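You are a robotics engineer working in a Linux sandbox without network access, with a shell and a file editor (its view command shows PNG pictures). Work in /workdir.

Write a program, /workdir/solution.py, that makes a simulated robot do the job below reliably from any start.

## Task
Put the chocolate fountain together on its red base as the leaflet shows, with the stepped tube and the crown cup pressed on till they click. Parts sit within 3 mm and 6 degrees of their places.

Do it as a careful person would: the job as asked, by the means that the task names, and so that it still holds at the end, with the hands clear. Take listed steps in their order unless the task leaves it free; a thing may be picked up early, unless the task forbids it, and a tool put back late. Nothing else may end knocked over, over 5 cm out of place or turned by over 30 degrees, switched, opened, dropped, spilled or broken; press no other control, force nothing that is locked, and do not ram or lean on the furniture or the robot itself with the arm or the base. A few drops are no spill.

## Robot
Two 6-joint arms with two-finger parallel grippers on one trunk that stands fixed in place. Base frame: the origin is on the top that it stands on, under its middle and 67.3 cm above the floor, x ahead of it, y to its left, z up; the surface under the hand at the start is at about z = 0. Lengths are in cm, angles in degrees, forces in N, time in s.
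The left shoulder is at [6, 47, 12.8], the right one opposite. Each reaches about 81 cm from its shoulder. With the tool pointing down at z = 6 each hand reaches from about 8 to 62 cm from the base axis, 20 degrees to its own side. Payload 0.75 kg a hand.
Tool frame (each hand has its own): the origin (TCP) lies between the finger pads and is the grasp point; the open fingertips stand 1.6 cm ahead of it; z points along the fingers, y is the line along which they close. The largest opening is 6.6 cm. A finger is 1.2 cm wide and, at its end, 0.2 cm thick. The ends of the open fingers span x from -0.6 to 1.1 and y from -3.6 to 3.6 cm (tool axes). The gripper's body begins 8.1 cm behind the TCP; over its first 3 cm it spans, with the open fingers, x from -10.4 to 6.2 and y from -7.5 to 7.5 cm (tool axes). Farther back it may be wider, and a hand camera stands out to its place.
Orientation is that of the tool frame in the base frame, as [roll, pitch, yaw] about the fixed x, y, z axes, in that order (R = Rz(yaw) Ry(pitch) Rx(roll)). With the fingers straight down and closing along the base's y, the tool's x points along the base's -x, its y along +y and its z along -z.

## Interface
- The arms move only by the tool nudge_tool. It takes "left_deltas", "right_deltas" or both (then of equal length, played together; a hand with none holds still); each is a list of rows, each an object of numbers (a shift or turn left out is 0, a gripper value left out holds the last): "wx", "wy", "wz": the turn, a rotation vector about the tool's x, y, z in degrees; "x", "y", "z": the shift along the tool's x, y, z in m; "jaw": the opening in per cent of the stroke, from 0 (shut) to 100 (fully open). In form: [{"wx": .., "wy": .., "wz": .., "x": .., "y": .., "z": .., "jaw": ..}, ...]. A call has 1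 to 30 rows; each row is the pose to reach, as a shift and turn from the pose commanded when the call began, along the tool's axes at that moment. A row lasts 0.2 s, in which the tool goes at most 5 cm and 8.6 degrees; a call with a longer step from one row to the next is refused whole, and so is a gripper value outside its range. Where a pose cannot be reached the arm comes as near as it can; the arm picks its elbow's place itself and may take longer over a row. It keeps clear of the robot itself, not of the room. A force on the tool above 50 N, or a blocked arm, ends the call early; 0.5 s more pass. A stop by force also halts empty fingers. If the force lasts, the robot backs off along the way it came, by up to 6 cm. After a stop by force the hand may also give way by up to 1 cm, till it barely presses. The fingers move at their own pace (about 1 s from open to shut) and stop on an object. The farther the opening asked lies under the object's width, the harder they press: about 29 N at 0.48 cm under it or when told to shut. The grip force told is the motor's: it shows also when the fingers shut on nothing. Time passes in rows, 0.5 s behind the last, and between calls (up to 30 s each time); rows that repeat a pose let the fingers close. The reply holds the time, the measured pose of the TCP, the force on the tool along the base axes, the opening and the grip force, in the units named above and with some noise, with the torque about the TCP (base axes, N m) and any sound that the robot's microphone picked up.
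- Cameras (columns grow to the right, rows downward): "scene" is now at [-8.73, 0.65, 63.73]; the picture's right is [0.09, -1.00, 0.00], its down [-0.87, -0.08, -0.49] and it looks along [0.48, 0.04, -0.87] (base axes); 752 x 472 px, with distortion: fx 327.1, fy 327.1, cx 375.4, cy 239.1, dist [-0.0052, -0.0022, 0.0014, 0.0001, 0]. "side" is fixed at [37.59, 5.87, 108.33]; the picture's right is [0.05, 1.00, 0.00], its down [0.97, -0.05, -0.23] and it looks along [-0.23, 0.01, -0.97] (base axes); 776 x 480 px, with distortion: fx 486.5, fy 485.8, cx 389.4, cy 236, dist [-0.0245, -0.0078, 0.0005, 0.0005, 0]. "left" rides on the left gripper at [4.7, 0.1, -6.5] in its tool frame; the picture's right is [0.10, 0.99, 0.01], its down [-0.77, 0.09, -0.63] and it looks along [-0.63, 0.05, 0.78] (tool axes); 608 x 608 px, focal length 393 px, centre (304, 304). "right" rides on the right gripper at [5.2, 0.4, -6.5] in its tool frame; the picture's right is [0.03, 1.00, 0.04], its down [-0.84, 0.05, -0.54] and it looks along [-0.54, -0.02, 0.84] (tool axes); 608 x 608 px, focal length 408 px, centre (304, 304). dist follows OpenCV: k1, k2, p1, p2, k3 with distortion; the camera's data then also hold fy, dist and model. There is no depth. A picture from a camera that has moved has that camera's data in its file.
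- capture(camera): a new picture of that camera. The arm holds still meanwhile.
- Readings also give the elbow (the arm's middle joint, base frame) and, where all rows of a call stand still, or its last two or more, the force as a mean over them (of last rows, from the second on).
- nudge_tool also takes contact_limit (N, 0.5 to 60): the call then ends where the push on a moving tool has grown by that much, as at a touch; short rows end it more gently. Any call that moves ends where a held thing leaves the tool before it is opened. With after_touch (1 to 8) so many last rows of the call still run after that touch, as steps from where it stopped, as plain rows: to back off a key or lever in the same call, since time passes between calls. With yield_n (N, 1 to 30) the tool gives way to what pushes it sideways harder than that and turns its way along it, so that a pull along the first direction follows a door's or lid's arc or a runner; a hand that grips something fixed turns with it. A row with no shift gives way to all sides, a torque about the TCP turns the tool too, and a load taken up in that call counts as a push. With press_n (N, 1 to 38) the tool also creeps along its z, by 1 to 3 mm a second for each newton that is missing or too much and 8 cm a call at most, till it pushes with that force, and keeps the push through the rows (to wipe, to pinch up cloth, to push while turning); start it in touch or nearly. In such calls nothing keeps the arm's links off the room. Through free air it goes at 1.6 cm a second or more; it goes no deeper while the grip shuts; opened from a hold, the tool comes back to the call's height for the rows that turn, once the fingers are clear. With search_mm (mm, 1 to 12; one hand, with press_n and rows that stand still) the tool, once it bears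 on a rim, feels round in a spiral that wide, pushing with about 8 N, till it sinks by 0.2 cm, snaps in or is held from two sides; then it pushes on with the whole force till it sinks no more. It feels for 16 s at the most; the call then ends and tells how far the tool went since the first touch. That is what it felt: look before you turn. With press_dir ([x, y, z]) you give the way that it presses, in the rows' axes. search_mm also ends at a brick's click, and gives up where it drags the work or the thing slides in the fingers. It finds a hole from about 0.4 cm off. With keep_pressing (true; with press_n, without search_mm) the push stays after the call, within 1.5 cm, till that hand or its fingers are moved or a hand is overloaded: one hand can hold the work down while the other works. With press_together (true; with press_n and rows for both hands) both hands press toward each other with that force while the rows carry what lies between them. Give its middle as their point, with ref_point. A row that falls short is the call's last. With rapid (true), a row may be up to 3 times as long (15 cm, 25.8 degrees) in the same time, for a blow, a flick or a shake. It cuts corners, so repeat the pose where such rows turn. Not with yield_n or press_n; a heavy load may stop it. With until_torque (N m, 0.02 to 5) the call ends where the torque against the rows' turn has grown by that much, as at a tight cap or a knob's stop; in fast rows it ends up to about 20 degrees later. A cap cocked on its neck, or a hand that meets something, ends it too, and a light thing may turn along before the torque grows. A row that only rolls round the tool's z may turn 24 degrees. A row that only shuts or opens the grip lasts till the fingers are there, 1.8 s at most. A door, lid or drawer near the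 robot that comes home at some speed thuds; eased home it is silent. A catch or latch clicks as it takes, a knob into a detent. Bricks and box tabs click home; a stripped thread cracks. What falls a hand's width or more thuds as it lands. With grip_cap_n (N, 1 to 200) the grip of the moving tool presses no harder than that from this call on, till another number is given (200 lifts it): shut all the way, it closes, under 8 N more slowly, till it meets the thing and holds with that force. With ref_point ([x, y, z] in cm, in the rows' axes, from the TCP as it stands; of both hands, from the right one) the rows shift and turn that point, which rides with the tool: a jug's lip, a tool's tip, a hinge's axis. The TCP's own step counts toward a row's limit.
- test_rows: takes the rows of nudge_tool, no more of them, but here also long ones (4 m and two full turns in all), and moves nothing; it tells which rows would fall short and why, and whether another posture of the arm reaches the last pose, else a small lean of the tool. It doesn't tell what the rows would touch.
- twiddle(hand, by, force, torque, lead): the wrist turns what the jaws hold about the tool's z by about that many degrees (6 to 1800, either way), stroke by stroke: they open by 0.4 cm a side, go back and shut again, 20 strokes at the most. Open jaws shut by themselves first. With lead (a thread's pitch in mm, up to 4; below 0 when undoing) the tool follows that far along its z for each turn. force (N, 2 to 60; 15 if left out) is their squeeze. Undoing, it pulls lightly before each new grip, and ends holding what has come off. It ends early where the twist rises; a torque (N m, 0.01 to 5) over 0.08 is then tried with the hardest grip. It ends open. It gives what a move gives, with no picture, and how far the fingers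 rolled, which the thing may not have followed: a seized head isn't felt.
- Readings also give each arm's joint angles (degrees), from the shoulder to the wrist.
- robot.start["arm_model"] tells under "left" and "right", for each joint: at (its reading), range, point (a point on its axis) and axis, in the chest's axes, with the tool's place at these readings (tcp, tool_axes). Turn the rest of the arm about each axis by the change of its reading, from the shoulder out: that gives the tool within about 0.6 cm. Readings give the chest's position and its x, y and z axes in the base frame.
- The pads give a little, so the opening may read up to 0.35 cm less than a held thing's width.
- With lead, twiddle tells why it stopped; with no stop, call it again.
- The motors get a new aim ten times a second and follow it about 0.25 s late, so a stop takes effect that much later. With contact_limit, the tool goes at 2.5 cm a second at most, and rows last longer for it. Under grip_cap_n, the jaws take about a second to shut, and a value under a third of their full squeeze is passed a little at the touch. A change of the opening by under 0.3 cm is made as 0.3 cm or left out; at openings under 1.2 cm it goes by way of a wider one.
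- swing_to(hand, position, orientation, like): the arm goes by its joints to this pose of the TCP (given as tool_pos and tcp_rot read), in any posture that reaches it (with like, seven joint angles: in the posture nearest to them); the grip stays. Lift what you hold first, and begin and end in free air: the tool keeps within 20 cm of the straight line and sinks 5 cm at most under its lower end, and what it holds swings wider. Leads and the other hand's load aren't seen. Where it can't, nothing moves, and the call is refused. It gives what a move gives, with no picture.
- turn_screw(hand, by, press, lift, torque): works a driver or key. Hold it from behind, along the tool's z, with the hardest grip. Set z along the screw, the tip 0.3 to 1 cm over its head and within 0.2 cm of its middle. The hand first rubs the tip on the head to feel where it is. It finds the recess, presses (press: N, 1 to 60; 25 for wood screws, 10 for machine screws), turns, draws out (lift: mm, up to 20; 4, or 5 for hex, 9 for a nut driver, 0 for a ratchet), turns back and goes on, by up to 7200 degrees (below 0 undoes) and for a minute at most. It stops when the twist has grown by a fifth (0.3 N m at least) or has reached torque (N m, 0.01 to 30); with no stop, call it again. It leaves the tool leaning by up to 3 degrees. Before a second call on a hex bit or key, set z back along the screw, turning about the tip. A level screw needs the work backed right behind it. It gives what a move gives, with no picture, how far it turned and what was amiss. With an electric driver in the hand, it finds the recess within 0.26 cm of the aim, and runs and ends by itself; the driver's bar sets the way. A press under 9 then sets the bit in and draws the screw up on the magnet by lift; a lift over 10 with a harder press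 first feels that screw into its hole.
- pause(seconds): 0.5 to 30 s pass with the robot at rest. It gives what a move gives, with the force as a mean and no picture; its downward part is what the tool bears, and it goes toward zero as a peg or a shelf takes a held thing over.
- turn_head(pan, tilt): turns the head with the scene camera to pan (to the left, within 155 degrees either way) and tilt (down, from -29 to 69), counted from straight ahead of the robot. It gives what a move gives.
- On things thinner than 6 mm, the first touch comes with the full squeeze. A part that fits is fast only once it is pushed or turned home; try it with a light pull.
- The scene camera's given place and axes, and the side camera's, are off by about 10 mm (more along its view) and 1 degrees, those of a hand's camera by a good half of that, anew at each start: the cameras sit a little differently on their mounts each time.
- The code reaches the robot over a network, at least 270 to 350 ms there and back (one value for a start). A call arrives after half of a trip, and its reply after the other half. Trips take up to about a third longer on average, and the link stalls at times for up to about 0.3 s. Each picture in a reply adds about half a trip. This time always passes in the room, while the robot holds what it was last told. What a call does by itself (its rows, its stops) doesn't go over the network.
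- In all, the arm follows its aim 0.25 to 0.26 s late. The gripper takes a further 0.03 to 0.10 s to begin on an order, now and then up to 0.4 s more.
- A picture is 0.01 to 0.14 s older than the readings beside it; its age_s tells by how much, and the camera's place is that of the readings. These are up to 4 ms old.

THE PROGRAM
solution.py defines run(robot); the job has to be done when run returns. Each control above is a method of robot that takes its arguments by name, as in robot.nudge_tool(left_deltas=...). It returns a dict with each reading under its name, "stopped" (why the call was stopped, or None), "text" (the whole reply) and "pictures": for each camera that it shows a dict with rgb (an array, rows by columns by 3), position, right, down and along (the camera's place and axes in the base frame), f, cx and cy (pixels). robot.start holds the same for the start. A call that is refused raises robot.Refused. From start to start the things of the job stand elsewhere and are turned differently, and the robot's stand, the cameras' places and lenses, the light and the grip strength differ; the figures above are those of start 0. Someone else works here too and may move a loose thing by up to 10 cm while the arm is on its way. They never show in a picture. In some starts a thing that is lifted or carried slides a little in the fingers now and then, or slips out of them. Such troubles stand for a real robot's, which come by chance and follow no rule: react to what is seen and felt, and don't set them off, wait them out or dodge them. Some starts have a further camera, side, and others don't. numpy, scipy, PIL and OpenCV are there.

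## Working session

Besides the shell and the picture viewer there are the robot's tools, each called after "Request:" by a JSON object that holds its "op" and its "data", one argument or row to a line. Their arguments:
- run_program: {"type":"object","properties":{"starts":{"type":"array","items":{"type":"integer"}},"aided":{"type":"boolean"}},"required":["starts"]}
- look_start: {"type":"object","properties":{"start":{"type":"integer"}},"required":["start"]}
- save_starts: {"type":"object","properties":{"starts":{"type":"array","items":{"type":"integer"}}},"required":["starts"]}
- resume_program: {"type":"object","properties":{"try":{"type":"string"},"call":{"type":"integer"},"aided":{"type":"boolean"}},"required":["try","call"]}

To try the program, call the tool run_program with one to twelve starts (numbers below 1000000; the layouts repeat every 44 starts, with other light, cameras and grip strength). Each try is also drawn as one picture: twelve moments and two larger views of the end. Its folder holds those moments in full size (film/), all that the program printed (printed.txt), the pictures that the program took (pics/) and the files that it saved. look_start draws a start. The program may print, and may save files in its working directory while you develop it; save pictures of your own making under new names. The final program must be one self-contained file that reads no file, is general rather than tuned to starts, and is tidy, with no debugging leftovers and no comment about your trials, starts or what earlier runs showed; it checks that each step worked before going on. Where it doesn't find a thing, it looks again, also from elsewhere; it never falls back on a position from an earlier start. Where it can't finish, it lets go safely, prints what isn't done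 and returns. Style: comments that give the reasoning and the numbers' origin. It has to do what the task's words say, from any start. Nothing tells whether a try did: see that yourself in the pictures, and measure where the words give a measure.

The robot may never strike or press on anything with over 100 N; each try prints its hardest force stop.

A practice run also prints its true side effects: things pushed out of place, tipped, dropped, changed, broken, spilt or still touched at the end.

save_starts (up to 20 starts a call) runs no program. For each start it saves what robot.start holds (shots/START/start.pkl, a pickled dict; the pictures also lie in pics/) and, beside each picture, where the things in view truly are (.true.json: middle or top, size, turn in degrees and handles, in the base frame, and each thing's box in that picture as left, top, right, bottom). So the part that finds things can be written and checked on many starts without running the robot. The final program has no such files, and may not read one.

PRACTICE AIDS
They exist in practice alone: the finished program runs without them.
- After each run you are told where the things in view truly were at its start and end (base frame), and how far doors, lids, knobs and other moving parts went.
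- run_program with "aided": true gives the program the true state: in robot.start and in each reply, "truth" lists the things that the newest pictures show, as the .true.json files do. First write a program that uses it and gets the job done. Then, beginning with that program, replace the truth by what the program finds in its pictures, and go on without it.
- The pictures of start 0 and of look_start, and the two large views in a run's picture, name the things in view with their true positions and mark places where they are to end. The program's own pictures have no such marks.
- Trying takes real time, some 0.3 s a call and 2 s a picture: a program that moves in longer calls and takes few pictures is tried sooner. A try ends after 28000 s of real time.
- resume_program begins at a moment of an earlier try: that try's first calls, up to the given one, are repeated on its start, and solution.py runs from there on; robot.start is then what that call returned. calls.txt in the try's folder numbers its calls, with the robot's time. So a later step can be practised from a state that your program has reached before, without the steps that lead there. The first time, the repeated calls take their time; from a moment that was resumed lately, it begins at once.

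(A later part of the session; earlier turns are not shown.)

```bash
cd /workdir && cat src/g_cell.py src/h_survey.py
```

```text
# ---------------------------------------------------------------------------------------------- work cell

BALL_CORNERS = np.vstack([ring(1, 0, 8), ring(0.7, 0.7, 6), ring(0.7, -0.7, 6), UP, -UP])

Guess = namedtuple("Guess", "bonus support anchor spread tail")  # how likely it seems, and arguments for Part.put
Outcome = namedtuple("Outcome", "match guess middle mean cov")


class Cell:
    """The robot among the things: taking pictures, measuring parts in them, and getting about."""

    def __init__(self, robot):
        self.robot, self.belief, self.readings = robot, Belief(), dict(robot.start)
        self.arms = {side: Arm(robot, side, self.belief, self.readings) for side in SHOULDER}
        self.parts = {name: Part(name, self.belief) for name in SHAPES}
        self.scene_fault = self.belief.add([0.7, 0.7, 1.3, 0.013, 0.013, 0.013])  # its stated error
        self.clutter = np.zeros((0, 3))  # points on the things that are no parts

    @property
    def table(self):
        return self.belief.mean[self.belief.table][Z]

    def known(self, *without):
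        return [part for part in self.parts.values() if part.known and part not in without]

    def tower(self, *without):
        return [part for part in self.known(*without) if part.name == BASE or isinstance(part.support, Part)]

    def other(self, arm):
        return next(other for other in self.arms.values() if other is not arm)

    def look(self, camera, picture=None):
        """A view from a camera, in which all that the robot hides is marked."""
        picture = picture or self.robot.capture(camera=camera)["pictures"][camera]
        carrier = self.arms.get(camera)
        view = View(picture, carrier.camera_chain() if carrier else [camera_pose(picture), self.scene_fault])
        into_camera = inv(self.belief.pose(view.chain))
        balls = [FIXED_BALLS]
        for arm in self.arms.values():
            fingers, body = hand_blocks(arm.opening)
            for block in fingers if arm is carrier else fingers + body:
                view.cover(apply(into_camera @ arm.pose, block))
            balls += arm_balls(arm.side, arm.joints, arm.opening)[:2]
        for ball in moved_balls(into_camera, np.vstack(balls)):
            if ball[Z] > 3 * ball[3]:
                view.cover(ball[:3] + ball[3] * BALL_CORNERS)
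        return view

    def fit(self, view, part):
        return Fit(view, part, self.known(part))

    def measure(self, view, *parts):
        """Corrects the belief by each part that the view shows where it is expected; gives those parts."""
        seen = []
        for part in parts:
            fit = self.fit(view, part)
            if fit.good:
                fit.accept()
                seen.append(part)
        return seen

    def track(self, view, part, block, spread):
        """Measures a part, allowing that a block of the belief may have jumped by about `spread`; True if seen."""
        fit, cov = self.fit(view, part), self.belief.cov
        if fit.score is not None:
            self.belief.cov = cov.copy()
            self.belief.loosen(block, spread)
            jumped = self.fit(view, part)
            self.belief.cov = cov
            if jumped.good and jumped.score > fit.score + 0.05:
                fit = jumped
        if fit.good:
            fit.accept()
        return fit.good

    def sight(self, view, part):
        """How well a view should show a part: near and whole is best."""
        skin = apply(inv(self.belief.pose(view.chain)), part.skin)
        return view.at(view.clear, view.pixels(skin)).mean() ** 3 * view.focal[0] / norm(skin.mean(0))

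    def choose(self, part, guesses, views, match):
        """Tries each guess on the four views that show it best. The part is put where the best one leads if that
        reaches `match`, and is forgotten otherwise. Gives the part's middle for each guess, the best first."""
        before, outcomes = (self.belief.mean, self.belief.cov), []
        for guess in guesses:
            self.belief.mean, self.belief.cov = map(np.copy, before)
            part.put(*guess[1:])
            total, weight = 0.0, 0.5
            for view in sorted(views, key=lambda view: -self.sight(view, part))[:4]:
                fit = self.fit(view, part)
                if fit.score is not None:
                    fit.accept()
                    total, weight = total + self.sight(view, part) * fit.score, weight + self.sight(view, part)
            outcomes.append(Outcome(total / weight, guess, part.skin.mean(0), self.belief.mean, self.belief.cov))
        outcomes.sort(key=lambda outcome: -outcome.match - outcome.guess.bonus)
        self.belief.mean, self.belief.cov = before
        part.forget()
        if outcomes and outcomes[0].match > match:
            part.put(*outcomes[0].guess[1:])
            self.belief.mean, self.belief.cov = outcomes[0].mean, outcomes[0].cov
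        return [outcome.middle for outcome in outcomes]

    def room(self, arm, *without, other_at=None):
        """What is in an arm's way, leaving out some parts."""
        other = self.other(arm)
        points = [part.skin for part in self.known(arm.held, *without)]
        balls = arm_balls(other.side, other.posture if other_at is None else other_at, other.opening, other.load)
        return Room(arm.side, self.table, np.vstack([self.clutter, [0, 0, 0], *points]), np.vstack(balls))

    def travel(self, arm, goal):
        """Takes an arm through free room to a posture."""
        for _ in range(3):
            route = self.room(arm).route(arm.posture, goal, arm.opening, arm.load)
            vias = [via + arm.joints - arm.posture for via in route[1:-1]]
            end = arm.solve(forward(arm.side, goal), goal)
            arm.sweep(vias + [end], pace=2.2 if arm.held else 3.5)
            if abs(arm.joints - end).max() < 8:
                return
        raise Trouble(f"the {arm.side} arm does not take the posture asked for")

    def park(self, arm):
        if abs(arm.posture - PARKED).max() > 8:
            self.travel(arm, PARKED)

    def aim_camera(self, arm, room, target, distance, slope, liking):
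        """Aims an arm's camera at a point, as nearly from that distance and slope as the arm can do it with ease;
        `liking` rates the camera's places. False if there is no such place."""
        distances, slopes, headings, rolls = (grid.ravel() for grid in np.meshgrid(
            distance * np.array([1, 1.25, 1.6, 2.1]), np.clip(slope + np.array([-15, 0, 12, 25]), 10, 89),
            np.arange(0, 360, 15), (0, 180)))
        # The target is put 8 degrees off the picture's middle, on the side away from the fingers.
        cameras = (shift(target) @ turn(Z, headings) @ turn(Y, 90 + slopes) @ lift(-distances) @ turn(Z, 90 + rolls)
                   @ turn(X, -8))
        places = cameras[:, :3, 3]
        sight_lines = np.linspace(target + 10 * (places - target) / distances[:, None], places, 8)
        unobstructed = np.clip(room.tree.query(sight_lines, distance_upper_bound=3)[0].min(0) / 3, 0.2, 1)
        liking = liking(places) * unobstructed * distance / distances / (1 + ((slopes - slope) / 25) ** 2)
        ways = room.rate((cameras @ inv(arm.mount))[:, None], arm.opening, liking)
        if len(ways.ease):
            self.travel(arm, ways.postures[0, 0])
        return len(ways.ease) > 0


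# ------------------------------------------------------------------------------------------------ survey

# Cubes of 1 cm over all that the arms reach, up to the height of the tallest thing there, the leaflet.
CUBES = np.moveaxis(np.mgrid[-25:86, -72:76, 0.5:26], 0, -1).astype(np.float32)
BLOCK = 1.4  # height of the drying peg's block, on which the auger may stand


def disc(radius):
    return cv2.getStructuringElement(cv2.MORPH_ELLIPSE, (2 * radius + 1,) * 2)


def bare_wood(view, camera):
    """The pixels that show the bare table and the heading of its grain; None if the view has too little of it. The
    wood has one tint, and streaks that all run one way; things have edges across them, another tint or no streaks."""
    rows, columns = np.indices(view.clear.shape)
    flat = (np.dstack([columns, rows]) - view.centre) / view.focal
    rays = np.dstack([flat, np.ones(rows.shape)]) @ camera[:3, :3].T
    spots = camera[:2, 3] + rays[..., :2] * camera[Z, 3] / np.maximum(-rays[..., 2:], 1e-3)
    glare = view.rgb.max(2) > 248
    # The wood is learnt from the stretch between the arms, which is mostly bare.
    sample = (abs(spots - [30, 0]) < [22, 50]).all(2) & (view.clear > 0) & ~glare & (rows % 5 + columns % 5 == 0)
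    if sample.sum() < 150:
        return None
    smooth = np.log(blur(view.rgb, 1.3) + 25)
    dx, dy = (cv2.Sobel(smooth, -1, *order) / 8 for order in ((1, 0), (0, 1)))

    def change(heading, where=...):
        way = turn(Z, heading)[:3, Y] @ camera[:3, :3]
        way = way[:2] - way[Z] * flat[where]
        return abs(dx[where] * way[..., :1] + dy[where] * way[..., 1:]).max(-1) / norm(way, axis=-1)

    few = sample.nonzero()
    grain = min(range(-30, 31), key=lambda heading: np.minimum(change(heading, few), 0.02).mean())
    along, across = change(grain), change(grain + 90)
    tint = blur(smooth - smooth.mean(2, keepdims=True), 1.5)
    odd = norm(tint - np.median(tint[few], 0), axis=2)
    plain = ((along < 0.008 + 3 * np.median(along[few])) & (across < 0.03 + 3 * np.median(across[few]))
             & (glare | (odd < 0.06 + 1.5 * np.median(odd[few]))))
    plain = cv2.morphologyEx(np.uint8(plain), cv2.MORPH_CLOSE, disc(1)) & view.clear
    inner = np.float32(cv2.erode(plain, disc(2)))
    usual = np.average((across - along)[few], weights=inner[few] + 1e-9)
    streaked = blur(np.minimum(across - along, 2 * usual) * inner, 7) > 0.25 * usual * blur(inner, 7)
    wood = cv2.morphologyEx(plain & (streaked | glare), cv2.MORPH_OPEN, disc(7))
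    patches = ndimage.label(wood)[0]
    wood &= np.bincount(patches.ravel())[patches] > 2500
    return ndimage.binary_dilation(wood, iterations=6, mask=plain), grain  # shadows round things drown the streaks


def rests(part):
    """The ways in which a part can rest on the table, each as a list of poses with its middle over the origin."""
    skin = apply(part.belief.stretch(), part.shape.skin)
    tipped = turn(Y, np.arange(1.0 if part.name in (BASE, BASIN) else 181.0)) @ lift(-skin[:, Z].mean())
    height = -apply(tipped, skin)[..., Z].min(1)
    for tilt in np.flatnonzero(height == ndimage.minimum_filter1d(height, 15, mode="mirror")):
        yield lift(height[tilt]) @ turn(Z, np.arange(0, 360 if tilt % 180 else 1, 15)) @ tipped[tilt]
    if part.name == AUGER:
        yield [lift(BLOCK * part.belief.stretch()[Z, Z])]


def guesses_at(part, pose, spread, bonus=0.0):
    """Guesses for a part that rests near a pose over the table. The auger's flight may be turned any way."""
    anchor = shift(apply(pose, UP * part.height / 2)) @ turn(Z, bearing(pose[:3, Z]))
    if 10 < lean(pose) < 170:
        spreads, own_axis = [spread, spread, 0.1, 0, 0.02, spread / 5], X
    else:
        spreads, own_axis = [spread, spread, 0.1 if part.name == AUGER else 0.03, 0.005, 0.005, 0], Z
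    spreads[3 + own_axis] = 0.4 * (part.name == AUGER)
    return [Guess(bonus, None, anchor, spreads, inv(anchor) @ pose @ turn(Z, spin)) for spin in part.spins]


class Survey:
    """Pictures of the table from many sides, and what they tell together: which cubes are filled, and by what."""

    def __init__(self, cell):
        self.cell, self.belief = cell, cell.belief
        self.views, self.woods = [], {}
        self.filled = self.on_table = self.footed = None

    def add(self, *views):
        for view in views:
            # The pictures are matched only after the arms have moved on, so each keeps a slop of its own.
            view.chain = view.chain + [self.belief.add(np.multiply(SLOP, 2))]
        self.views += views
        self.align(views, self.cell.known())
        woods = {view: bare_wood(view, self.belief.pose(view.chain)) for view in views}
        self.woods.update({view: wood for view, wood in woods.items() if wood})

    def align(self, views, parts):
        """Corrects views by parts that have been found, the plainest sights first."""
        for view, part in sorted(product(views, parts), key=lambda pair: -self.cell.sight(*pair)):
            self.cell.measure(view, part)

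    def count(self):
        """Works out for each cube what share of the views see an unknown thing there, and where the table ends."""
        votes = np.zeros((2, *CUBES.shape[:3]))
        for view, (wood, _) in self.woods.items():
            into_camera = inv(self.belief.pose(view.chain))
            unexplained = copy(view)
            unexplained.clear = view.clear.copy()
            for known in FEET + [part.skin for part in self.cell.known()]:
                unexplained.cover(apply(into_camera, known))
            pixels = view.pixels(apply(into_camera @ lift(self.cell.table), CUBES))
            seen = view.at(np.where(wood, 2, unexplained.clear), pixels)
            votes += [seen == 1, seen == 2]
        self.filled = (votes[0] + 0.15) / (votes.sum(0) + 0.3)
        plan = CUBES[:, :, 0]
        for part in self.cell.known():
            self.filled[cKDTree(part.skin[:, :2]).query(plan[..., :2])[0] < min(2, part.radius - 0.6)] = 0
        # The table's sides run across its grain. Between the arms' feet and the leaflet both are in plain sight.
        patches = ndimage.label(self.filled[..., 0] < 0.33)[0]
        top = patches == np.bincount(patches[patches > 0]).argmax()
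        grain = np.median([grain for _, grain in self.woods.values()])
        depth, width, _ = np.moveaxis(apply(turn(Z, -grain), plan), -1, 0)
        right, left = np.percentile(width[top & (abs(plan[..., X] - 30) < 11)], [1, 99])
        self.on_table = (width > right) & (width < left) & (depth > np.percentile(depth[top], 0.5))
        self.on_table &= ((plan[..., X] > 13) | (abs(plan[..., Y]) < 38)) & (norm(plan, axis=-1) > 9)  # not on FEET
        self.footed = (self.filled[..., :3].mean(2) > 0.35) & (votes[0, ..., 0] > 1)

    def clutter(self):
        """Points on the things that are no known parts. They stand on the table, so a column of cubes counts
        only if its foot is filled, and only as far up as it is filled on the whole."""
        self.count()
        heights = np.pad(np.cumsum(self.filled - 0.6, 2), ((0, 0), (0, 0), (1, 0))).argmax(2)
        heights *= self.on_table & self.footed
        solid = CUBES[..., Z] < ndimage.grey_opening(heights, 2)[..., None]
        return CUBES[solid & ~ndimage.binary_erosion(solid)] + self.cell.table * UP

    def candidates(self, part):
        """The resting poses in which a part best fills the filled cubes while those round it are empty."""
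        self.count()
        places = np.argwhere((self.filled[..., 1] > 0.4) & self.on_table)
        around = np.mgrid[-14:15, -14:15, :26].reshape(3, -1).T
        filled, dice = np.pad(self.filled, ((0, 14), (0, 14), (0, 0)), constant_values=1), np.random.default_rng(0)
        for poses in rests(part):
            rated, chosen = [], []
            for pose in poses:
                skin = cKDTree(apply(pose @ self.belief.stretch(), part.shape.skin))
                away = skin.query(around + 0.5 * UP, distance_upper_bound=3.5)[0]
                filling = 0
                for sign, zone in ((1, away < 0.6), (-1, (away > 2) & (away < 3.5))):
                    x, y, z = dice.permutation(around[zone])[:300].T
                    filling = filling + sign * filled[places[:, :1] + x, places[:, 1:] + y, z].mean(1)
                rated += [(filling[i], shift(CUBES[(*places[i], 0)] * [1, 1, 0]) @ pose)
                          for i in np.argsort(-filling)[:80]]
            for filling, pose in sorted(rated, key=lambda entry: -entry[0]):
                ends = apply(pose, [0 * UP, part.height * UP])
                if filling > 0.1 and len(chosen) < 7 and all(abs(ends - other).max() > 3.5 for other in chosen):
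                    chosen.append(ends)
                    yield filling, pose

    def find(self, part, match, hints):
        """Finds a part if it matches that well somewhere; gives the likeliest places for it."""
        guesses = [guess for filling, pose in self.candidates(part)
                   for guess in guesses_at(part, pose, 0.6, filling / 2 + 0.12 * (abs(lean(pose) - part.lean) < 20))]
        places = []
        for place in self.cell.choose(part, guesses + hints, self.views, match):
            if all(norm(place - other) > 8 for other in places):
                places.append(place)
        if part.known:
            self.align(self.views, [part])
        return places
```

```bash
cd /workdir && cat src/i_plan.py src/j_scout.py
```

```text
# ---------------------------------------------------------------------------------------------- planning

# The leaflet's order. For each part: what it sits on, and how high its foot then is over that one's foot.
SEATS = {BASIN: (BASE, 6.77), AUGER: (BASE, 8.4), WIDE: (BASIN, 0.28), LARGE: (WIDE, 4.75), STEPPED: (WIDE, 8.2),
         MIDDLE: (STEPPED, 1.25), SMALL: (STEPPED, 5.35), CROWN: (STEPPED, 9.2), GUIDE: (CROWN, 0.2)}
# For each part: radius and height of the plain stretch by which it is taken, the best slope of the fingers (0 is
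# level with the camera below, 90 straight down, more has the camera on top), and the other slopes that will do.
GRIPS = {BASIN: (1.52, 1.1, 105, (72, 80, 90, 98, 112, 118, 123)),
         AUGER: (0.39, 17.2, 45, (5, 15, 25, 35, 55, 65)),
         WIDE: (1.95, 8.2, 25, (0, 10, 18, 32)),
         LARGE: (2.43, 3.2, 32, (26, 29, 35)),
         STEPPED: (1.82, 4.8, 25, (5, 12, 18, 32)),
         MIDDLE: (2.24, 2.9, 36, (28, 32, 42)),
         SMALL: (2.05, 2.6, 40, (30, 34, 48, 56)),
         CROWN: (2.6, 2.3, 60, (31, 35, 42, 50, 70, 80, 90)),
         GUIDE: (1.06, 3.4, 50, (26, 32, 40, 60, 70, 80, 90))}
PINCH = np.array([0.3, 0, 1.0])  # the fingers meet at their tips, so things are taken there and not at the TCP
SPINS = np.arange(0.0, 360, 10)
RISE = 5.0  # a part is lifted this far before it is carried: over the flat parts, yet no long fall
HOVER = 6.0  # from this far back the camera has a part well in sight, and the fingers are still clear of it

Move = namedtuple("Move", "ease arm grip spin hover spot")  # it ends at the spot or, without one, on the seat


class Grip:
    """A way to hold a part. The part is round, so the hand may come from any side: that is the spin."""

    def __init__(self, part, slope):
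        radius, height, best, _ = GRIPS[part.name]
        width, _, tall, _ = np.diag(part.belief.stretch())
        self.part, self.slope, self.height, self.width = part, slope, height * tall, 2 * radius * width
        self.opening = min(self.width + 2.2, STROKE)
        self.liking = 1 / (1 + abs(slope - best) / 100)
        self.in_hand = shift(PINCH) @ turn(Y, -90 - slope)

    def tool(self, pose, spin):
        return pose @ turn(Z, spin) @ lift(self.height) @ inv(self.in_hand)

    def access(self, room, pose, rise):
        """The ways to have the part in this grip at a pose, and their spins."""
        spins = SPINS
        if 45 < lean(pose) < 135:  # a lying part is taken from above
            spins = np.round(bearing(-pose[Z, :3]), -1) + np.array([-20, -10, 0, 10, 20])
        ways = approaches(room, self.tool(pose, spins), self.opening, rise)
        return ways, spins[ways.index]


def approaches(room, tools, opening, rise):
    """Rates poses of the tool on a part, each with the fingers drawn back, on the part, and raised with it by
    half of `rise` and by all of it."""
    ways = np.stack([tools @ lift(-HOVER), tools, lift(rise / 2) @ tools, lift(rise) @ tools], 1)
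    return room.rate(ways, opening, 1 - abs(tools[:, Z, Y]))


def nearness(postures, others):
    """Near 1 for postures that are alike; between such, the way is short and the hand stays level."""
    return 1 / (1 + abs(postures - others).sum(-1) / 600)


class Planner:
    """Chooses the arm and the grip for a part."""

    def __init__(self, cell, part):
        self.cell, self.part = cell, part
        self.rooms = {arm: cell.room(arm, part, other_at=PARKED) for arm in cell.arms.values()}
        self.grips = [Grip(part, slope) for slope in (GRIPS[part.name][2], *GRIPS[part.name][3])]

    def access(self, pose, rise):
        return {(arm, grip): grip.access(room, pose, rise) for arm, room in self.rooms.items() for grip in self.grips}

    @staticmethod
    def link(origin, goal, spot=None, keyed=False):
        """The easiest move in one grip between two poses, given the access to each."""
        best = Move(0, *[None] * 5)
        for (arm, grip), (start, spins) in origin.items():
            end, end_spins = goal[arm, grip]
            ease = np.minimum.outer(start.ease, end.ease) * nearness(start.postures[:, None, -1], end.postures[:, -1])
            if keyed:
                ease *= np.subtract.outer(spins, end_spins) % 90 == 0
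            if ease.max(initial=0) * grip.liking > best.ease:
                way = ease.max(1).argmax()
                best = Move(ease.max() * grip.liking, arm, grip, spins[way], start.postures[way, 0], spot)
        return best

    def spots(self):
        """Poses on free stretches of the table between the arms, the roomiest first."""
        part = self.part
        places = np.mgrid[18:43:6, -30:31:6, :1].reshape(3, -1).T + self.cell.table * UP
        things = np.vstack([self.cell.clutter] + [other.skin for other in self.cell.known(part)])
        free = cKDTree(things[:, :2]).query(places[:, :2])[0] - max(part.radius, part.height / 2)
        poses = [np.eye(4)] if part.name != AUGER else []  # it would hardly stay standing
        if part.name in (AUGER, STEPPED):
            poses += [pose for group in rests(part) for pose in group[::3] if 80 < lean(pose) < 100]
        chosen = []
        for index in np.argsort(-free):
            if free[index] > 2 and all(norm(places[index] - place) > 8 for place in chosen):
                chosen.append(places[index])
        return [shift(place) @ pose for place in chosen[:10] for pose in poses]

    def next_move(self, seat, headroom):
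        """The move to the seat. If that is awkward or impossible, a move to a spot from which it is easy."""
        keyed = self.part.name == AUGER  # its socket is square, like the pin
        origin, goal = self.access(self.part.pose, RISE), self.access(seat, headroom)
        best = self.link(origin, goal, keyed=keyed)
        if best.ease < 0.25 and not self.part.support:
            for spot in self.spots():
                between = self.access(spot, RISE)
                first = self.link(origin, between, spot)
                ease = 0.5 * min(first.ease, self.link(between, goal, keyed=keyed).ease)
                if ease > best.ease:
                    best = first._replace(ease=ease)
        if not best.ease:
            raise Trouble(f"neither arm gets at the {self.part.name}")
        return best


# ---------------------------------------------------------------------------------------------- scouting

# Postures from which a hand's camera looks down from about 50 cm: far out, then drawn in.
LOOKOUTS = {side: np.array([[inward * waist, 8, -30, 0, 72, 165] for waist in (0, 32, 65)]
                           + [[inward * waist, -22, -15, 0, 72, 165] for waist in (95, 60, 25, -10)], float)
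            for side, inward in (("left", -1), ("right", 1))}
SEARCH_ORDER = (BASE, BASIN, LARGE, MIDDLE, SMALL, WIDE, CROWN, STEPPED, AUGER, GUIDE)  # the plainest first
SURE = 0.45  # a part that matches less well than this from afar gets a closer look


def pin_heading(view, base):
    """By how much the base's square pin is turned in the base's frame, from the edges of its top face."""
    sides = turn(Z, np.arange(0.0, 360, 90))
    points = np.vstack(apply(sides, np.linspace([0.35, -0.28, 0], [0.35, 0.28, 0], 6))) + base.shape.height * UP
    headings = np.arange(90.0)
    solids = inv(base.belief.pose(view.chain)) @ base.pose @ base.belief.stretch() @ turn(Z, headings)
    pixels, normals = view.project(solids, points, np.repeat(sides[:, :3, Y], 6, 0))
    nudges = np.mgrid[-3:3.1:0.5, -3:3.1:0.5].reshape(2, -1).T[:, None, None]
    match = view.agreement(view.field, pixels + nudges, normals).mean(-1).max(0)
    return np.degrees(np.angle(match @ np.exp(4j * np.radians(headings)))) / 4


class Scout(Cell):
    """Finds out how things stand."""

    def wake(self):
        """Lifts both hands out of the still unknown room, and finds how their cameras sit."""
        for arm in self.arms.values():
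            arm.sweep([np.where([1, 0, 0, 1, 0, 1], arm.joints, PARKED)], pace=3.5)
        for arm in self.arms.values():
            self.park(arm)
        for arm in self.arms.values():
            for posture in LOOKOUTS[arm.side]:
                mount, match = true_mount(self.look(arm.side), arm.mount, arm.opening)
                if match > 0.75:  # a dark background behind a finger lowers it from 0.8
                    arm.mount = mount
                    break
                self.travel(arm, posture)
            else:
                raise Trouble(f"the {arm.side} camera does not make out its fingers")
            self.park(arm)

    def close_looks(self, target, distance, slope):
        """Views of a point from the hands that get there, with the camera kept above all that may stand about."""
        for arm in sorted(self.arms.values(), key=lambda arm: norm(SHOULDER[arm.side] - target)):
            if self.aim_camera(arm, self.room(arm), target, distance, slope, lambda places: places[:, Z] > 23):
                view = self.look(arm.side)
                self.measure(view, *self.known())
                self.park(arm)
                yield view

    def track_tower(self, view):
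        """Measures the tower, which someone may have moved; True if some of it was seen."""
        tower = sorted(self.tower(), key=lambda part: -part.radius * self.sight(view, part))
        for part in tower[:2]:
            if self.measure(view, part) or part.radius > 4 and self.track(view, part, self.parts[BASE].block,
                                                                         [4, 4, 0, 0, 0, 0]):
                self.measure(view, *[other for other in tower if other is not part])
                return True
        return bool(self.measure(view, *tower[2:]))

    def survey(self, hints):
        """Looks the table over and finds all loose parts anew. `hints` gives further guesses for a part."""
        from_hands, from_head = [], []
        for arm in self.arms.values():
            self.park(arm)
        for arm in self.arms.values():
            arm.set_jaws(STROKE)
            for posture in LOOKOUTS[arm.side]:
                self.travel(arm, posture)
                from_hands.append(self.look(arm.side))
            self.park(arm)
        for pan in (0, -30, 30):
            self.robot.turn_head(pan=pan, tilt=58)
            from_head.append(self.look("scene"))
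        for part in self.known(*self.tower()):
            part.forget()
        if self.tower():
            self.track_tower(from_head[0])
        survey, unknowns = Survey(self), len(self.belief.mean)
        try:
            # The head's pictures agree among themselves at once; those of the hands are tied in by base and basin.
            for views, names in ((from_head, SEARCH_ORDER[:2]), (from_hands, SEARCH_ORDER)):
                survey.add(*views)
                missing = [self.parts[name] for name in names if not self.parts[name].known]
                places = {part: survey.find(part, SURE, hints(part)) for part in missing}
            for part in missing:
                for place in places[part][:3]:
                    if not part.known:
                        self.clutter = survey.clutter()
                        survey.add(*self.close_looks(place, 27, 45 if place[Z] > 6 else 70))
                        survey.find(part, part.match, hints(part))
            self.clutter = survey.clutter()
        finally:
            self.belief.drop_from(unknowns)

    def find_pin(self):
        """Turns the base's frame so that its axes run along the sides of the pin."""
        base = self.parts[BASE]
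        for view in self.close_looks(apply(base.pose, base.height * UP), 16, 80):
            base.tail = base.tail @ turn(Z, pin_heading(view, base))
            return
        raise Trouble("neither camera gets over the base")
```

```bash
cd /workdir && cat dev/old_job.py dev/run0.py dev/harness.py dev/aid.py dev/build.sh dev/replay.py dev/ed.py
```

```text
# ------------------------------------------------------------------------------------------------ the job

# Heights of a part's foot over its seat at which it has to find its way over or into something.
GATES = {BASIN: (1.65,), AUGER: (1.7,), WIDE: (17.2, 1.35), LARGE: (13.0, 2.3), STEPPED: (11.9, 1.05),
         MIDDLE: (7.0, 3.8), SMALL: (3.3,), CROWN: (1.05,), GUIDE: (1.6,)}


def aligned(pose, place):
    """The pose moved to `place` and tipped parallel to it, without spinning it."""
    axis = np.cross(pose[:3, Z], place[:3, Z])
    angle = np.arctan2(norm(axis), pose[:3, Z] @ place[:3, Z])
    return rigid(np.r_[place[:3, 3], axis * angle / (norm(axis) + 1e-12)]) @ shift(-pose[:3, 3]) @ pose


class Job(Cell):
    def calibrate(self):
        for side, arm in self.arms.items():
            mount, match = true_mount(View(self.readings["pictures"][side], None), arm.mount, arm.opening)
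            print('mount', side, round(match, 2))
            arm.mount = mount

    def seat(self, part):
        name, height = SEATS[part.name]
        return self.parts[name].pose @ lift(height * self.belief.stretch()[Z, Z])

    def headroom(self, part):
        """How far over its seat a part has to be to clear the tower."""
        tower = [other for other in self.known(part) if other.name == BASE or isinstance(other.support, Part)]
        return max(other.pose[Z, 3] + other.height for other in tower) + 2.5 - self.seat(part)[Z, 3]

    def plan(self, part):
        options = []
        for arm in self.arms.values():
            room = self.room(arm, part, other_at=PARKED)
            for slope in (GRIPS[part.name][2], *GRIPS[part.name][3]):
                options.append(best_move(arm, room, Grip(part, slope), part.pose, self.seat(part), self.headroom(part), part.name == AUGER))
        return max(options, key=lambda option: option[0])

    def pick(self, arm, grip, access):
        part = grip.part
        arm.set_jaws(grip.opening)
        self.travel(arm, access.hover)
        for back in (2.5, 0):
            if not self.measure(self.look(arm.side), part):
                raise Trouble(f"the {part.name} is not where it was")
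            tool = grip.tool(part.pose, access.spin) @ lift(-back)
            arm.glide(tool, 1.0)
            arm.settle(tool, 0.3 if back else 0.1, PINCH)
        self.measure(self.look(arm.side), part)
        arm.settle(grip.tool(part.pose, access.spin), 0.1, PINCH)
        arm.set_jaws(0)
        print('gripped', arm.opening, round(grip.width, 2), arm.read('grasp_force'))
        part.put(arm, grip.in_hand, [0.2, 0.05, 0.2, 0.04, 0.08, 0.1 * (part.name == AUGER)],
                 lift(-grip.height) @ turn(Z, -access.spin))
        arm.held = part
        self.measure(self.look(arm.side), part)
        arm.glide(lift(RISE) @ arm.pose, 1.0)
        self.measure(self.look(arm.side), part)

    def watch(self, arm, target, postures):
        """Brings the other hand's camera to where it sees the target from the side."""
        helper = self.other(arm)
        room = self.room(helper)
        room.balls = np.vstack([room.balls, *(balls.reshape(-1, 4) + [0, 0, 0, 2] for balls in
                                              arm_balls(arm.side, postures, STROKE, arm.load))])
        across = forward(arm.side, postures[1])[:3, Y]

        def liking(places):
            sight = (places - target)[:, :2]
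            return (0.3 + abs(sight @ across[:2]) / norm(sight, axis=1)) * 20 / norm(places - target, axis=1)

        goal = self.viewpoint(helper, room, target, (20, 25, 32), (35, 45) if arm.held.name in (AUGER, WIDE) else (50, 60) if arm.held.name == BASIN else (15, 25), liking)
        self.travel(helper, goal)

    def place(self, arm, grip):
        part, helper = grip.part, self.other(arm)
        below = self.parts[SEATS[part.name][0]]
        tower = [other for other in self.known(part) if other.name == BASE or isinstance(other.support, Part)]
        tools = self.seat(part) @ turn(Z, SPINS[::9] if part.name == AUGER else SPINS) @ inv(part.pose) @ arm.pose
        ways = approaches(self.room(arm, other_at=PARKED), tools, grip.opening, self.headroom(part))
        postures = ways.postures[(ways.ease * nearness(ways.postures[:, -1], arm.posture)).argmax()]
        helper.set_jaws(STROKE)
        self.travel(arm, postures[3])
        self.watch(arm, apply(self.seat(part), min(self.headroom(part) / 2, 7) * UP), postures)
        plan = forward(arm.side, postures[1])
        print('postures', arm.posture.round(), postures[3].round(), postures[1].round())

        def in_hand():
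            return inv(arm.pose) @ part.pose

        def tool(height):
            return aligned(plan @ in_hand(), self.seat(part) @ lift(height)) @ inv(in_hand())

        def state():
            rel = inv(self.seat(part)) @ part.pose
            return f'{rel[:3, 3].round(2)} lean {lean(rel):.1f} F {arm.read("wrist_force")}'

        def observe():
            self.measure(self.look(arm.side), part, *tower)
            self.measure(self.look(helper.side), part, *tower)

        observe()
        arm.glide(tool(self.headroom(part) - 1), 1.0)
        gates = [gate * self.belief.stretch()[Z, Z] for gate in GATES[part.name]]
        for gate in gates:
            arm.glide(tool(gate + 0.6), 0.7)
            for _ in range(2):
                observe()
                print(' gate', state())
                arm.settle(tool(gate + 0.5), 0.05, in_hand()[:3, 3])
            print(' settled', state())
            goal, debt, stalls = (0.05 if gate == gates[-1] else gate - 1), 0, 0
            height = (inv(self.seat(part)) @ part.pose)[Z, 3]
            while height > goal and stalls < 6:
                step = max(0.4 - debt, 0.05)
                arm.glide(tool(height - step), 0.25)
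                before, height = height, (inv(self.seat(part)) @ part.pose)[Z, 3]
                debt = max(0, debt + step - (before - height)) if before - height < 0.15 else 0
                stalls = stalls + 1 if debt else 0
                print('  down', round(step, 2), state())
                if stalls == 3:
                    observe()
                    height = (inv(self.seat(part)) @ part.pose)[Z, 3]
        observe()
        print(' seated', state())
        if part.name in (STEPPED, CROWN):
            down = (-forward(arm.side, arm.aim)[Z, :3]).tolist()
            down = (-arm.pose[Z, :3]).tolist()
            for force in (10, 20, 30):
                reply = self.robot.nudge_tool(**{f"{arm.side}_deltas": [{}] * 15}, press_n=force, press_dir=down)
                arm.note(reply)
                print(' pressed', force, state(), reply['text'][-400:] if force == 10 else '', {k: v for k, v in reply.items() if k not in self.robot.start})
                if 'click' in reply['text']:
                    break
            arm.aim = arm.joints - arm.friction(arm.joints)[0]
            observe()
        else:
            arm.send([arm.joints - arm.friction(arm.joints)[0]])
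        arm.set_jaws(grip.opening)
        arm.held = None
        rel = aligned(inv(below.pose) @ part.pose, inv(below.pose) @ self.seat(part))
        part.put(below, rel, [0.06, 0.06, 0.3, 0.015, 0.015, 0.3 * (part.name == AUGER)])
        arm.glide(arm.pose @ lift(-HOVER), 1.0)
        observe()
        print(' released', state())


np.set_printoptions(precision=2,suppress=True,linewidth=200)
_m=Cell.measure
def _measure(self,view,*parts):
    out=[];seen=[]
    for p in parts:
        f=self.fit(view,p)
        if f.good: f.accept();seen.append(p)
        if f.score is not None:
            t=self.robot.truth.get(NAMES[p.name]);e=''
            if t and p is parts[0]: e=f" err{apply(p.pose,UP*p.height/2)-t['centre']-(apply(self.parts[BASE].pose,UP*self.parts[BASE].height/2)-self.robot.truth['fountain base']['centre'])} tilt{t['tilt']}/{lean(p.pose):.1f}"+(f" hand{self.belief.mean[p.block]*[1,1,1,57,57,57]}" if isinstance(p.support,Arm) else '')
            out.append(f'{p.name[:5]} {f.score:.2f}'+e)
    print('   #',len(self.robot.calls)-1,self.robot.calls[-1][1].get('camera','')[:1],' '.join(out))
    return seen
Cell.measure=_measure
def run(robot):
    j=Job(robot);j.calibrate()
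    from_truth(j,robot.truth,.05)
    V=[]
    for a in j.arms.values():
        s=-np.sign(SHOULDER[a.side][Y])
        for q in ([30,8,-30,0,72,165],[90,-22,-15,0,72,165],[45,-22,-15,0,72,165],[0,-22,-15,0,72,165]):
            j.travel(a,np.array(q,float)*[s,1,1,1,1,1]);V.append(j.look(a.side))
        j.park(a)
    for pan in(-30,30,0):
        robot.turn_head(pan=pan,tilt=58);V.append(j.look('scene'))
    from_truth(j,robot.truth,.3)
    for v in V: _m(j,v,*j.known())
    for n in list(SEATS)[:UPTO]:
      for k in range(3):
        acc=j.plan(j.parts[n]);ease,arm,grip=acc[:3];print('==',n,arm.side,grip.slope,round(ease,2))
        try:
            j.park(j.other(arm));j.pick(arm,grip,acc);j.place(arm,grip);break
        except Trouble as t:
            print('!',len(robot.calls),t)
            if arm.held and arm.opening>.3: return
            arm.held=None;j.parts[n].forget();j.park(arm);robot.capture(camera='scene')
            j.parts[n].put(None,lift(-j.table)@true_pose(robot.truth[NAMES[n]]),[.2,.2,.2,.02,.02,.02])
UPTO=9


# ---- development harness: records every call for offline replay
import pickle as _pk, time as _tm, traceback as _tb
class _Rec:
    def __init__(s,robot):
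        s._r=robot;s.start=robot.start;s.Refused=robot.Refused;s.calls=[('start',{},s._slim(robot.start))];s.truth={t['name']:t for t in robot.start.get('truth',[])}
    def _slim(s,r):
        r=dict(r)
        if 'pictures' in r: r['pictures']={c:{**p,'rgb':(p['rgb'].shape,int(p['rgb'].astype(np.int64).sum()))} for c,p in r['pictures'].items()}
        return r
    def __getattr__(s,n):
        def f(**k):
            try: r=getattr(s._r,n)(**k)
            except s.Refused as e:
                s.calls.append((n,k,str(e)));raise
            s.truth.update({t['name']:t for t in r.get('truth') or []})
            s.calls.append((n,k,s._slim(r)));return r
        return f
_run=run
def run(robot):
    import sys
    rec=_Rec(robot);t=_tm.time();c=_tm.process_time();out=sys.stdout;sys.stdout=open('log.txt','w')
    try: _run(rec)
    except Exception: print(_tb.format_exc());print('! CRASH',_tb.format_exc().splitlines()[-1])
    finally:
        sys.stdout.close();sys.stdout=out
        print(*[l for l in open('log.txt') if l[0]=='!'][-12:],sep='',end='')
        _pk.dump(rec.calls,open('calls.pkl','wb'));print('real',round(_tm.time()-t),'cpu',round(_tm.process_time()-c))
NAMES=dict(zip([BASE,BASIN,AUGER,WIDE,LARGE,STEPPED,MIDDLE,SMALL,CROWN,GUIDE],['fountain base','steel basin','auger','wide tower tube','large tier','stepped tower tube','middle tier','small tier','crown cup','auger guide']))
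def true_pose(t):
    return shift(t['centre'])@turn(Z,t['yaw'])@turn(Y,t['tilt'])@lift(-t['size'][2]/2)
def from_truth(cell,T,spread=0.03):
    b=cell.belief;have=[n for n in NAMES if NAMES[n] in T]
    b.renew(b.size,[.004,.004]);b.renew(b.table,[0,0,.03,0,0,0])
    b.mean[b.size]=sum(T[NAMES[n]]['size'][0] for n in have)/sum(2*SHAPES[n].radius for n in have),sum(T[NAMES[n]]['size'][2] for n in have)/sum(SHAPES[n].height for n in have)
    b.mean[b.table][2]=z=np.mean([T[NAMES[n]]['foot_top_z'][0] for n in have if n not in(AUGER,STEPPED)])
    for n in have: cell.parts[n].put(None,lift(-z)@true_pose(T[NAMES[n]]),[spread,spread,.03,.003,.003,.03 if n==AUGER else 0])
    pts=[]
    for n,t in T.items():
        if n not in NAMES.values() and n!='drying peg':
            g=np.stack(np.meshgrid(*[np.linspace(-d/2,d/2,int(d/1.5)+2) for d in t['size']]),-1).reshape(-1,3)
            pts.append(apply(shift(t['centre'])@turn(Z,t['yaw']),g))
    if pts: cell.clutter=np.vstack(pts)
#!/bin/bash
# usage: build.sh [extra files appended after src]
cd /workdir; cat src/*.py "$@" > solution.py; python3 -m py_compile solution.py
"""replay.py RUN [calls to draw...] [-c use current solution.py] [-p print] [-r raw] [-sX scale]: replays a recorded run, draws fits to v/m.png"""
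import sys,glob,pickle,os,io,contextlib,cv2,numpy as np
def rundir(r):
    r,_,s=str(r).partition('.');return glob.glob(f'/workdir/runs/{int(r):03d}_'+(f'start{s}' if s else '*'))[0]
class Done(BaseException): pass
class Fake:
    class Refused(Exception): pass
    def __init__(s,d,upto=10**9):
        s.rec=pickle.load(open(d+'/calls.pkl','rb'));s.upto=upto
        c='/tmp/sums_'+os.path.basename(d)
        if not os.path.exists(c): pickle.dump({int(cv2.imread(f).astype(np.int64).sum()):f for f in glob.glob(d+'/pics/*.png')},open(c,'wb'))
        s.files=pickle.load(open(c,'rb'));s.start=s.fat(s.rec[0][2]);s.calls=s.rec[:1]
        s.truth={t['name']:t for t in s.start.get('truth') or []}
    def fat(s,r):
        r=dict(r)
        if 'pictures' in r: r['pictures']={c:{**p,'rgb':cv2.imread(s.files[p['rgb'][1]])[...,::-1].copy()} for c,p in r['pictures'].items()}
        return r
    def __getattr__(s,n):
        def f(**k):
            i=len(s.calls)
            if i>=len(s.rec) or i>s.upto: raise Done
            m,kk,r=s.rec[i]
            if m!=n or kk.get('camera')!=k.get('camera'): print('DIVERGED at',i,m,n,file=sys.stderr);raise Done
            s.calls.append(s.rec[i])
            if isinstance(r,str): raise s.Refused(r)
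            s.truth.update({t['name']:t for t in r.get('truth') or []})
            return s.fat(r)
        return f
def load(path):
    G={'__name__':'sol'};exec(compile(open(path).read().split('# ---- development harness')[0],path,'exec'),G);return G
def sheet(ims,scale,out='/workdir/v/m.png',cols=None):
    ims=[cv2.resize(i,None,fx=scale,fy=scale,interpolation=cv2.INTER_AREA) for i in ims]
    h=max(i.shape[0] for i in ims);w=max(i.shape[1] for i in ims);cols=cols or min(len(ims),max(1,1850//w))
    M=np.zeros((-(-len(ims)//cols)*h,cols*w,3),np.uint8)
    for k,i in enumerate(ims): r,c=divmod(k,cols);M[r*h:r*h+i.shape[0],c*w:c*w+i.shape[1]]=i
    cv2.imwrite(out,M)
if __name__=='__main__':
    os.system('rm -f /workdir/v/m.png')
    a=sys.argv[1:];d=rundir(a[0]);want=[int(x) for x in a[1:] if x.isdigit()]
    sc=float(next((x[2:] for x in a if x.startswith('-s')),1 if len(want)<=3 else .75))
    G=load('/workdir/solution.py' if '-c' in a else d+'/solution.py');R=Fake(d,max(want) if want else 10**9)
    ims={i:next(iter(R.fat(R.rec[i][2])['pictures'].values()))['rgb'][...,::-1].copy() for i in want};lab={i:str(i) for i in want}
    init=G['Fit'].__init__
    def hook(f,*x,**k):
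        init(f,*x,**k);i=len(R.calls)-1
        if i in ims and f.score is not None:
            for u in f.pixels: cv2.circle(ims[i],tuple((u*16).round().astype(int).tolist()),12,(0,255,0) if f.good else (0,0,255),-1,cv2.LINE_AA,4)
            lab[i]+=f' {f.part.name[:4]} {f.score:.2f}'
    G['Fit'].__init__=hook
    if '-r' not in a:
        with contextlib.redirect_stdout(sys.stdout if '-p' in a else io.StringIO()):
            try: G['run'](R)
            except Done: pass
            except Exception as e: print(repr(e),file=sys.stderr)
    for i in want: cv2.putText(ims[i],lab[i],(4,20),0,.6,(0,0,0),4);cv2.putText(ims[i],lab[i],(4,20),0,.6,(0,255,255),2)
    if want: sheet([ims[i] for i in want],sc)
def sub(f,a,b):
    import glob
    f=glob.glob(f'/workdir/src/{f}_*.py')[0] if len(f)==1 else f
    s=open(f).read();assert s.count(a)==1,(f,a,s.count(a));open(f,'w').write(s.replace(a,b))
def between(f,a,b,new):
    import glob
    f=glob.glob(f'/workdir/src/{f}_*.py')[0] if len(f)==1 else f
    s=open(f).read();assert s.count(a)==1,(f,a,s.count(a));i=s.index(a);k=s.index(b,i) if b else len(s);open(f,'w').write(s[:i]+new+s[k:])
```

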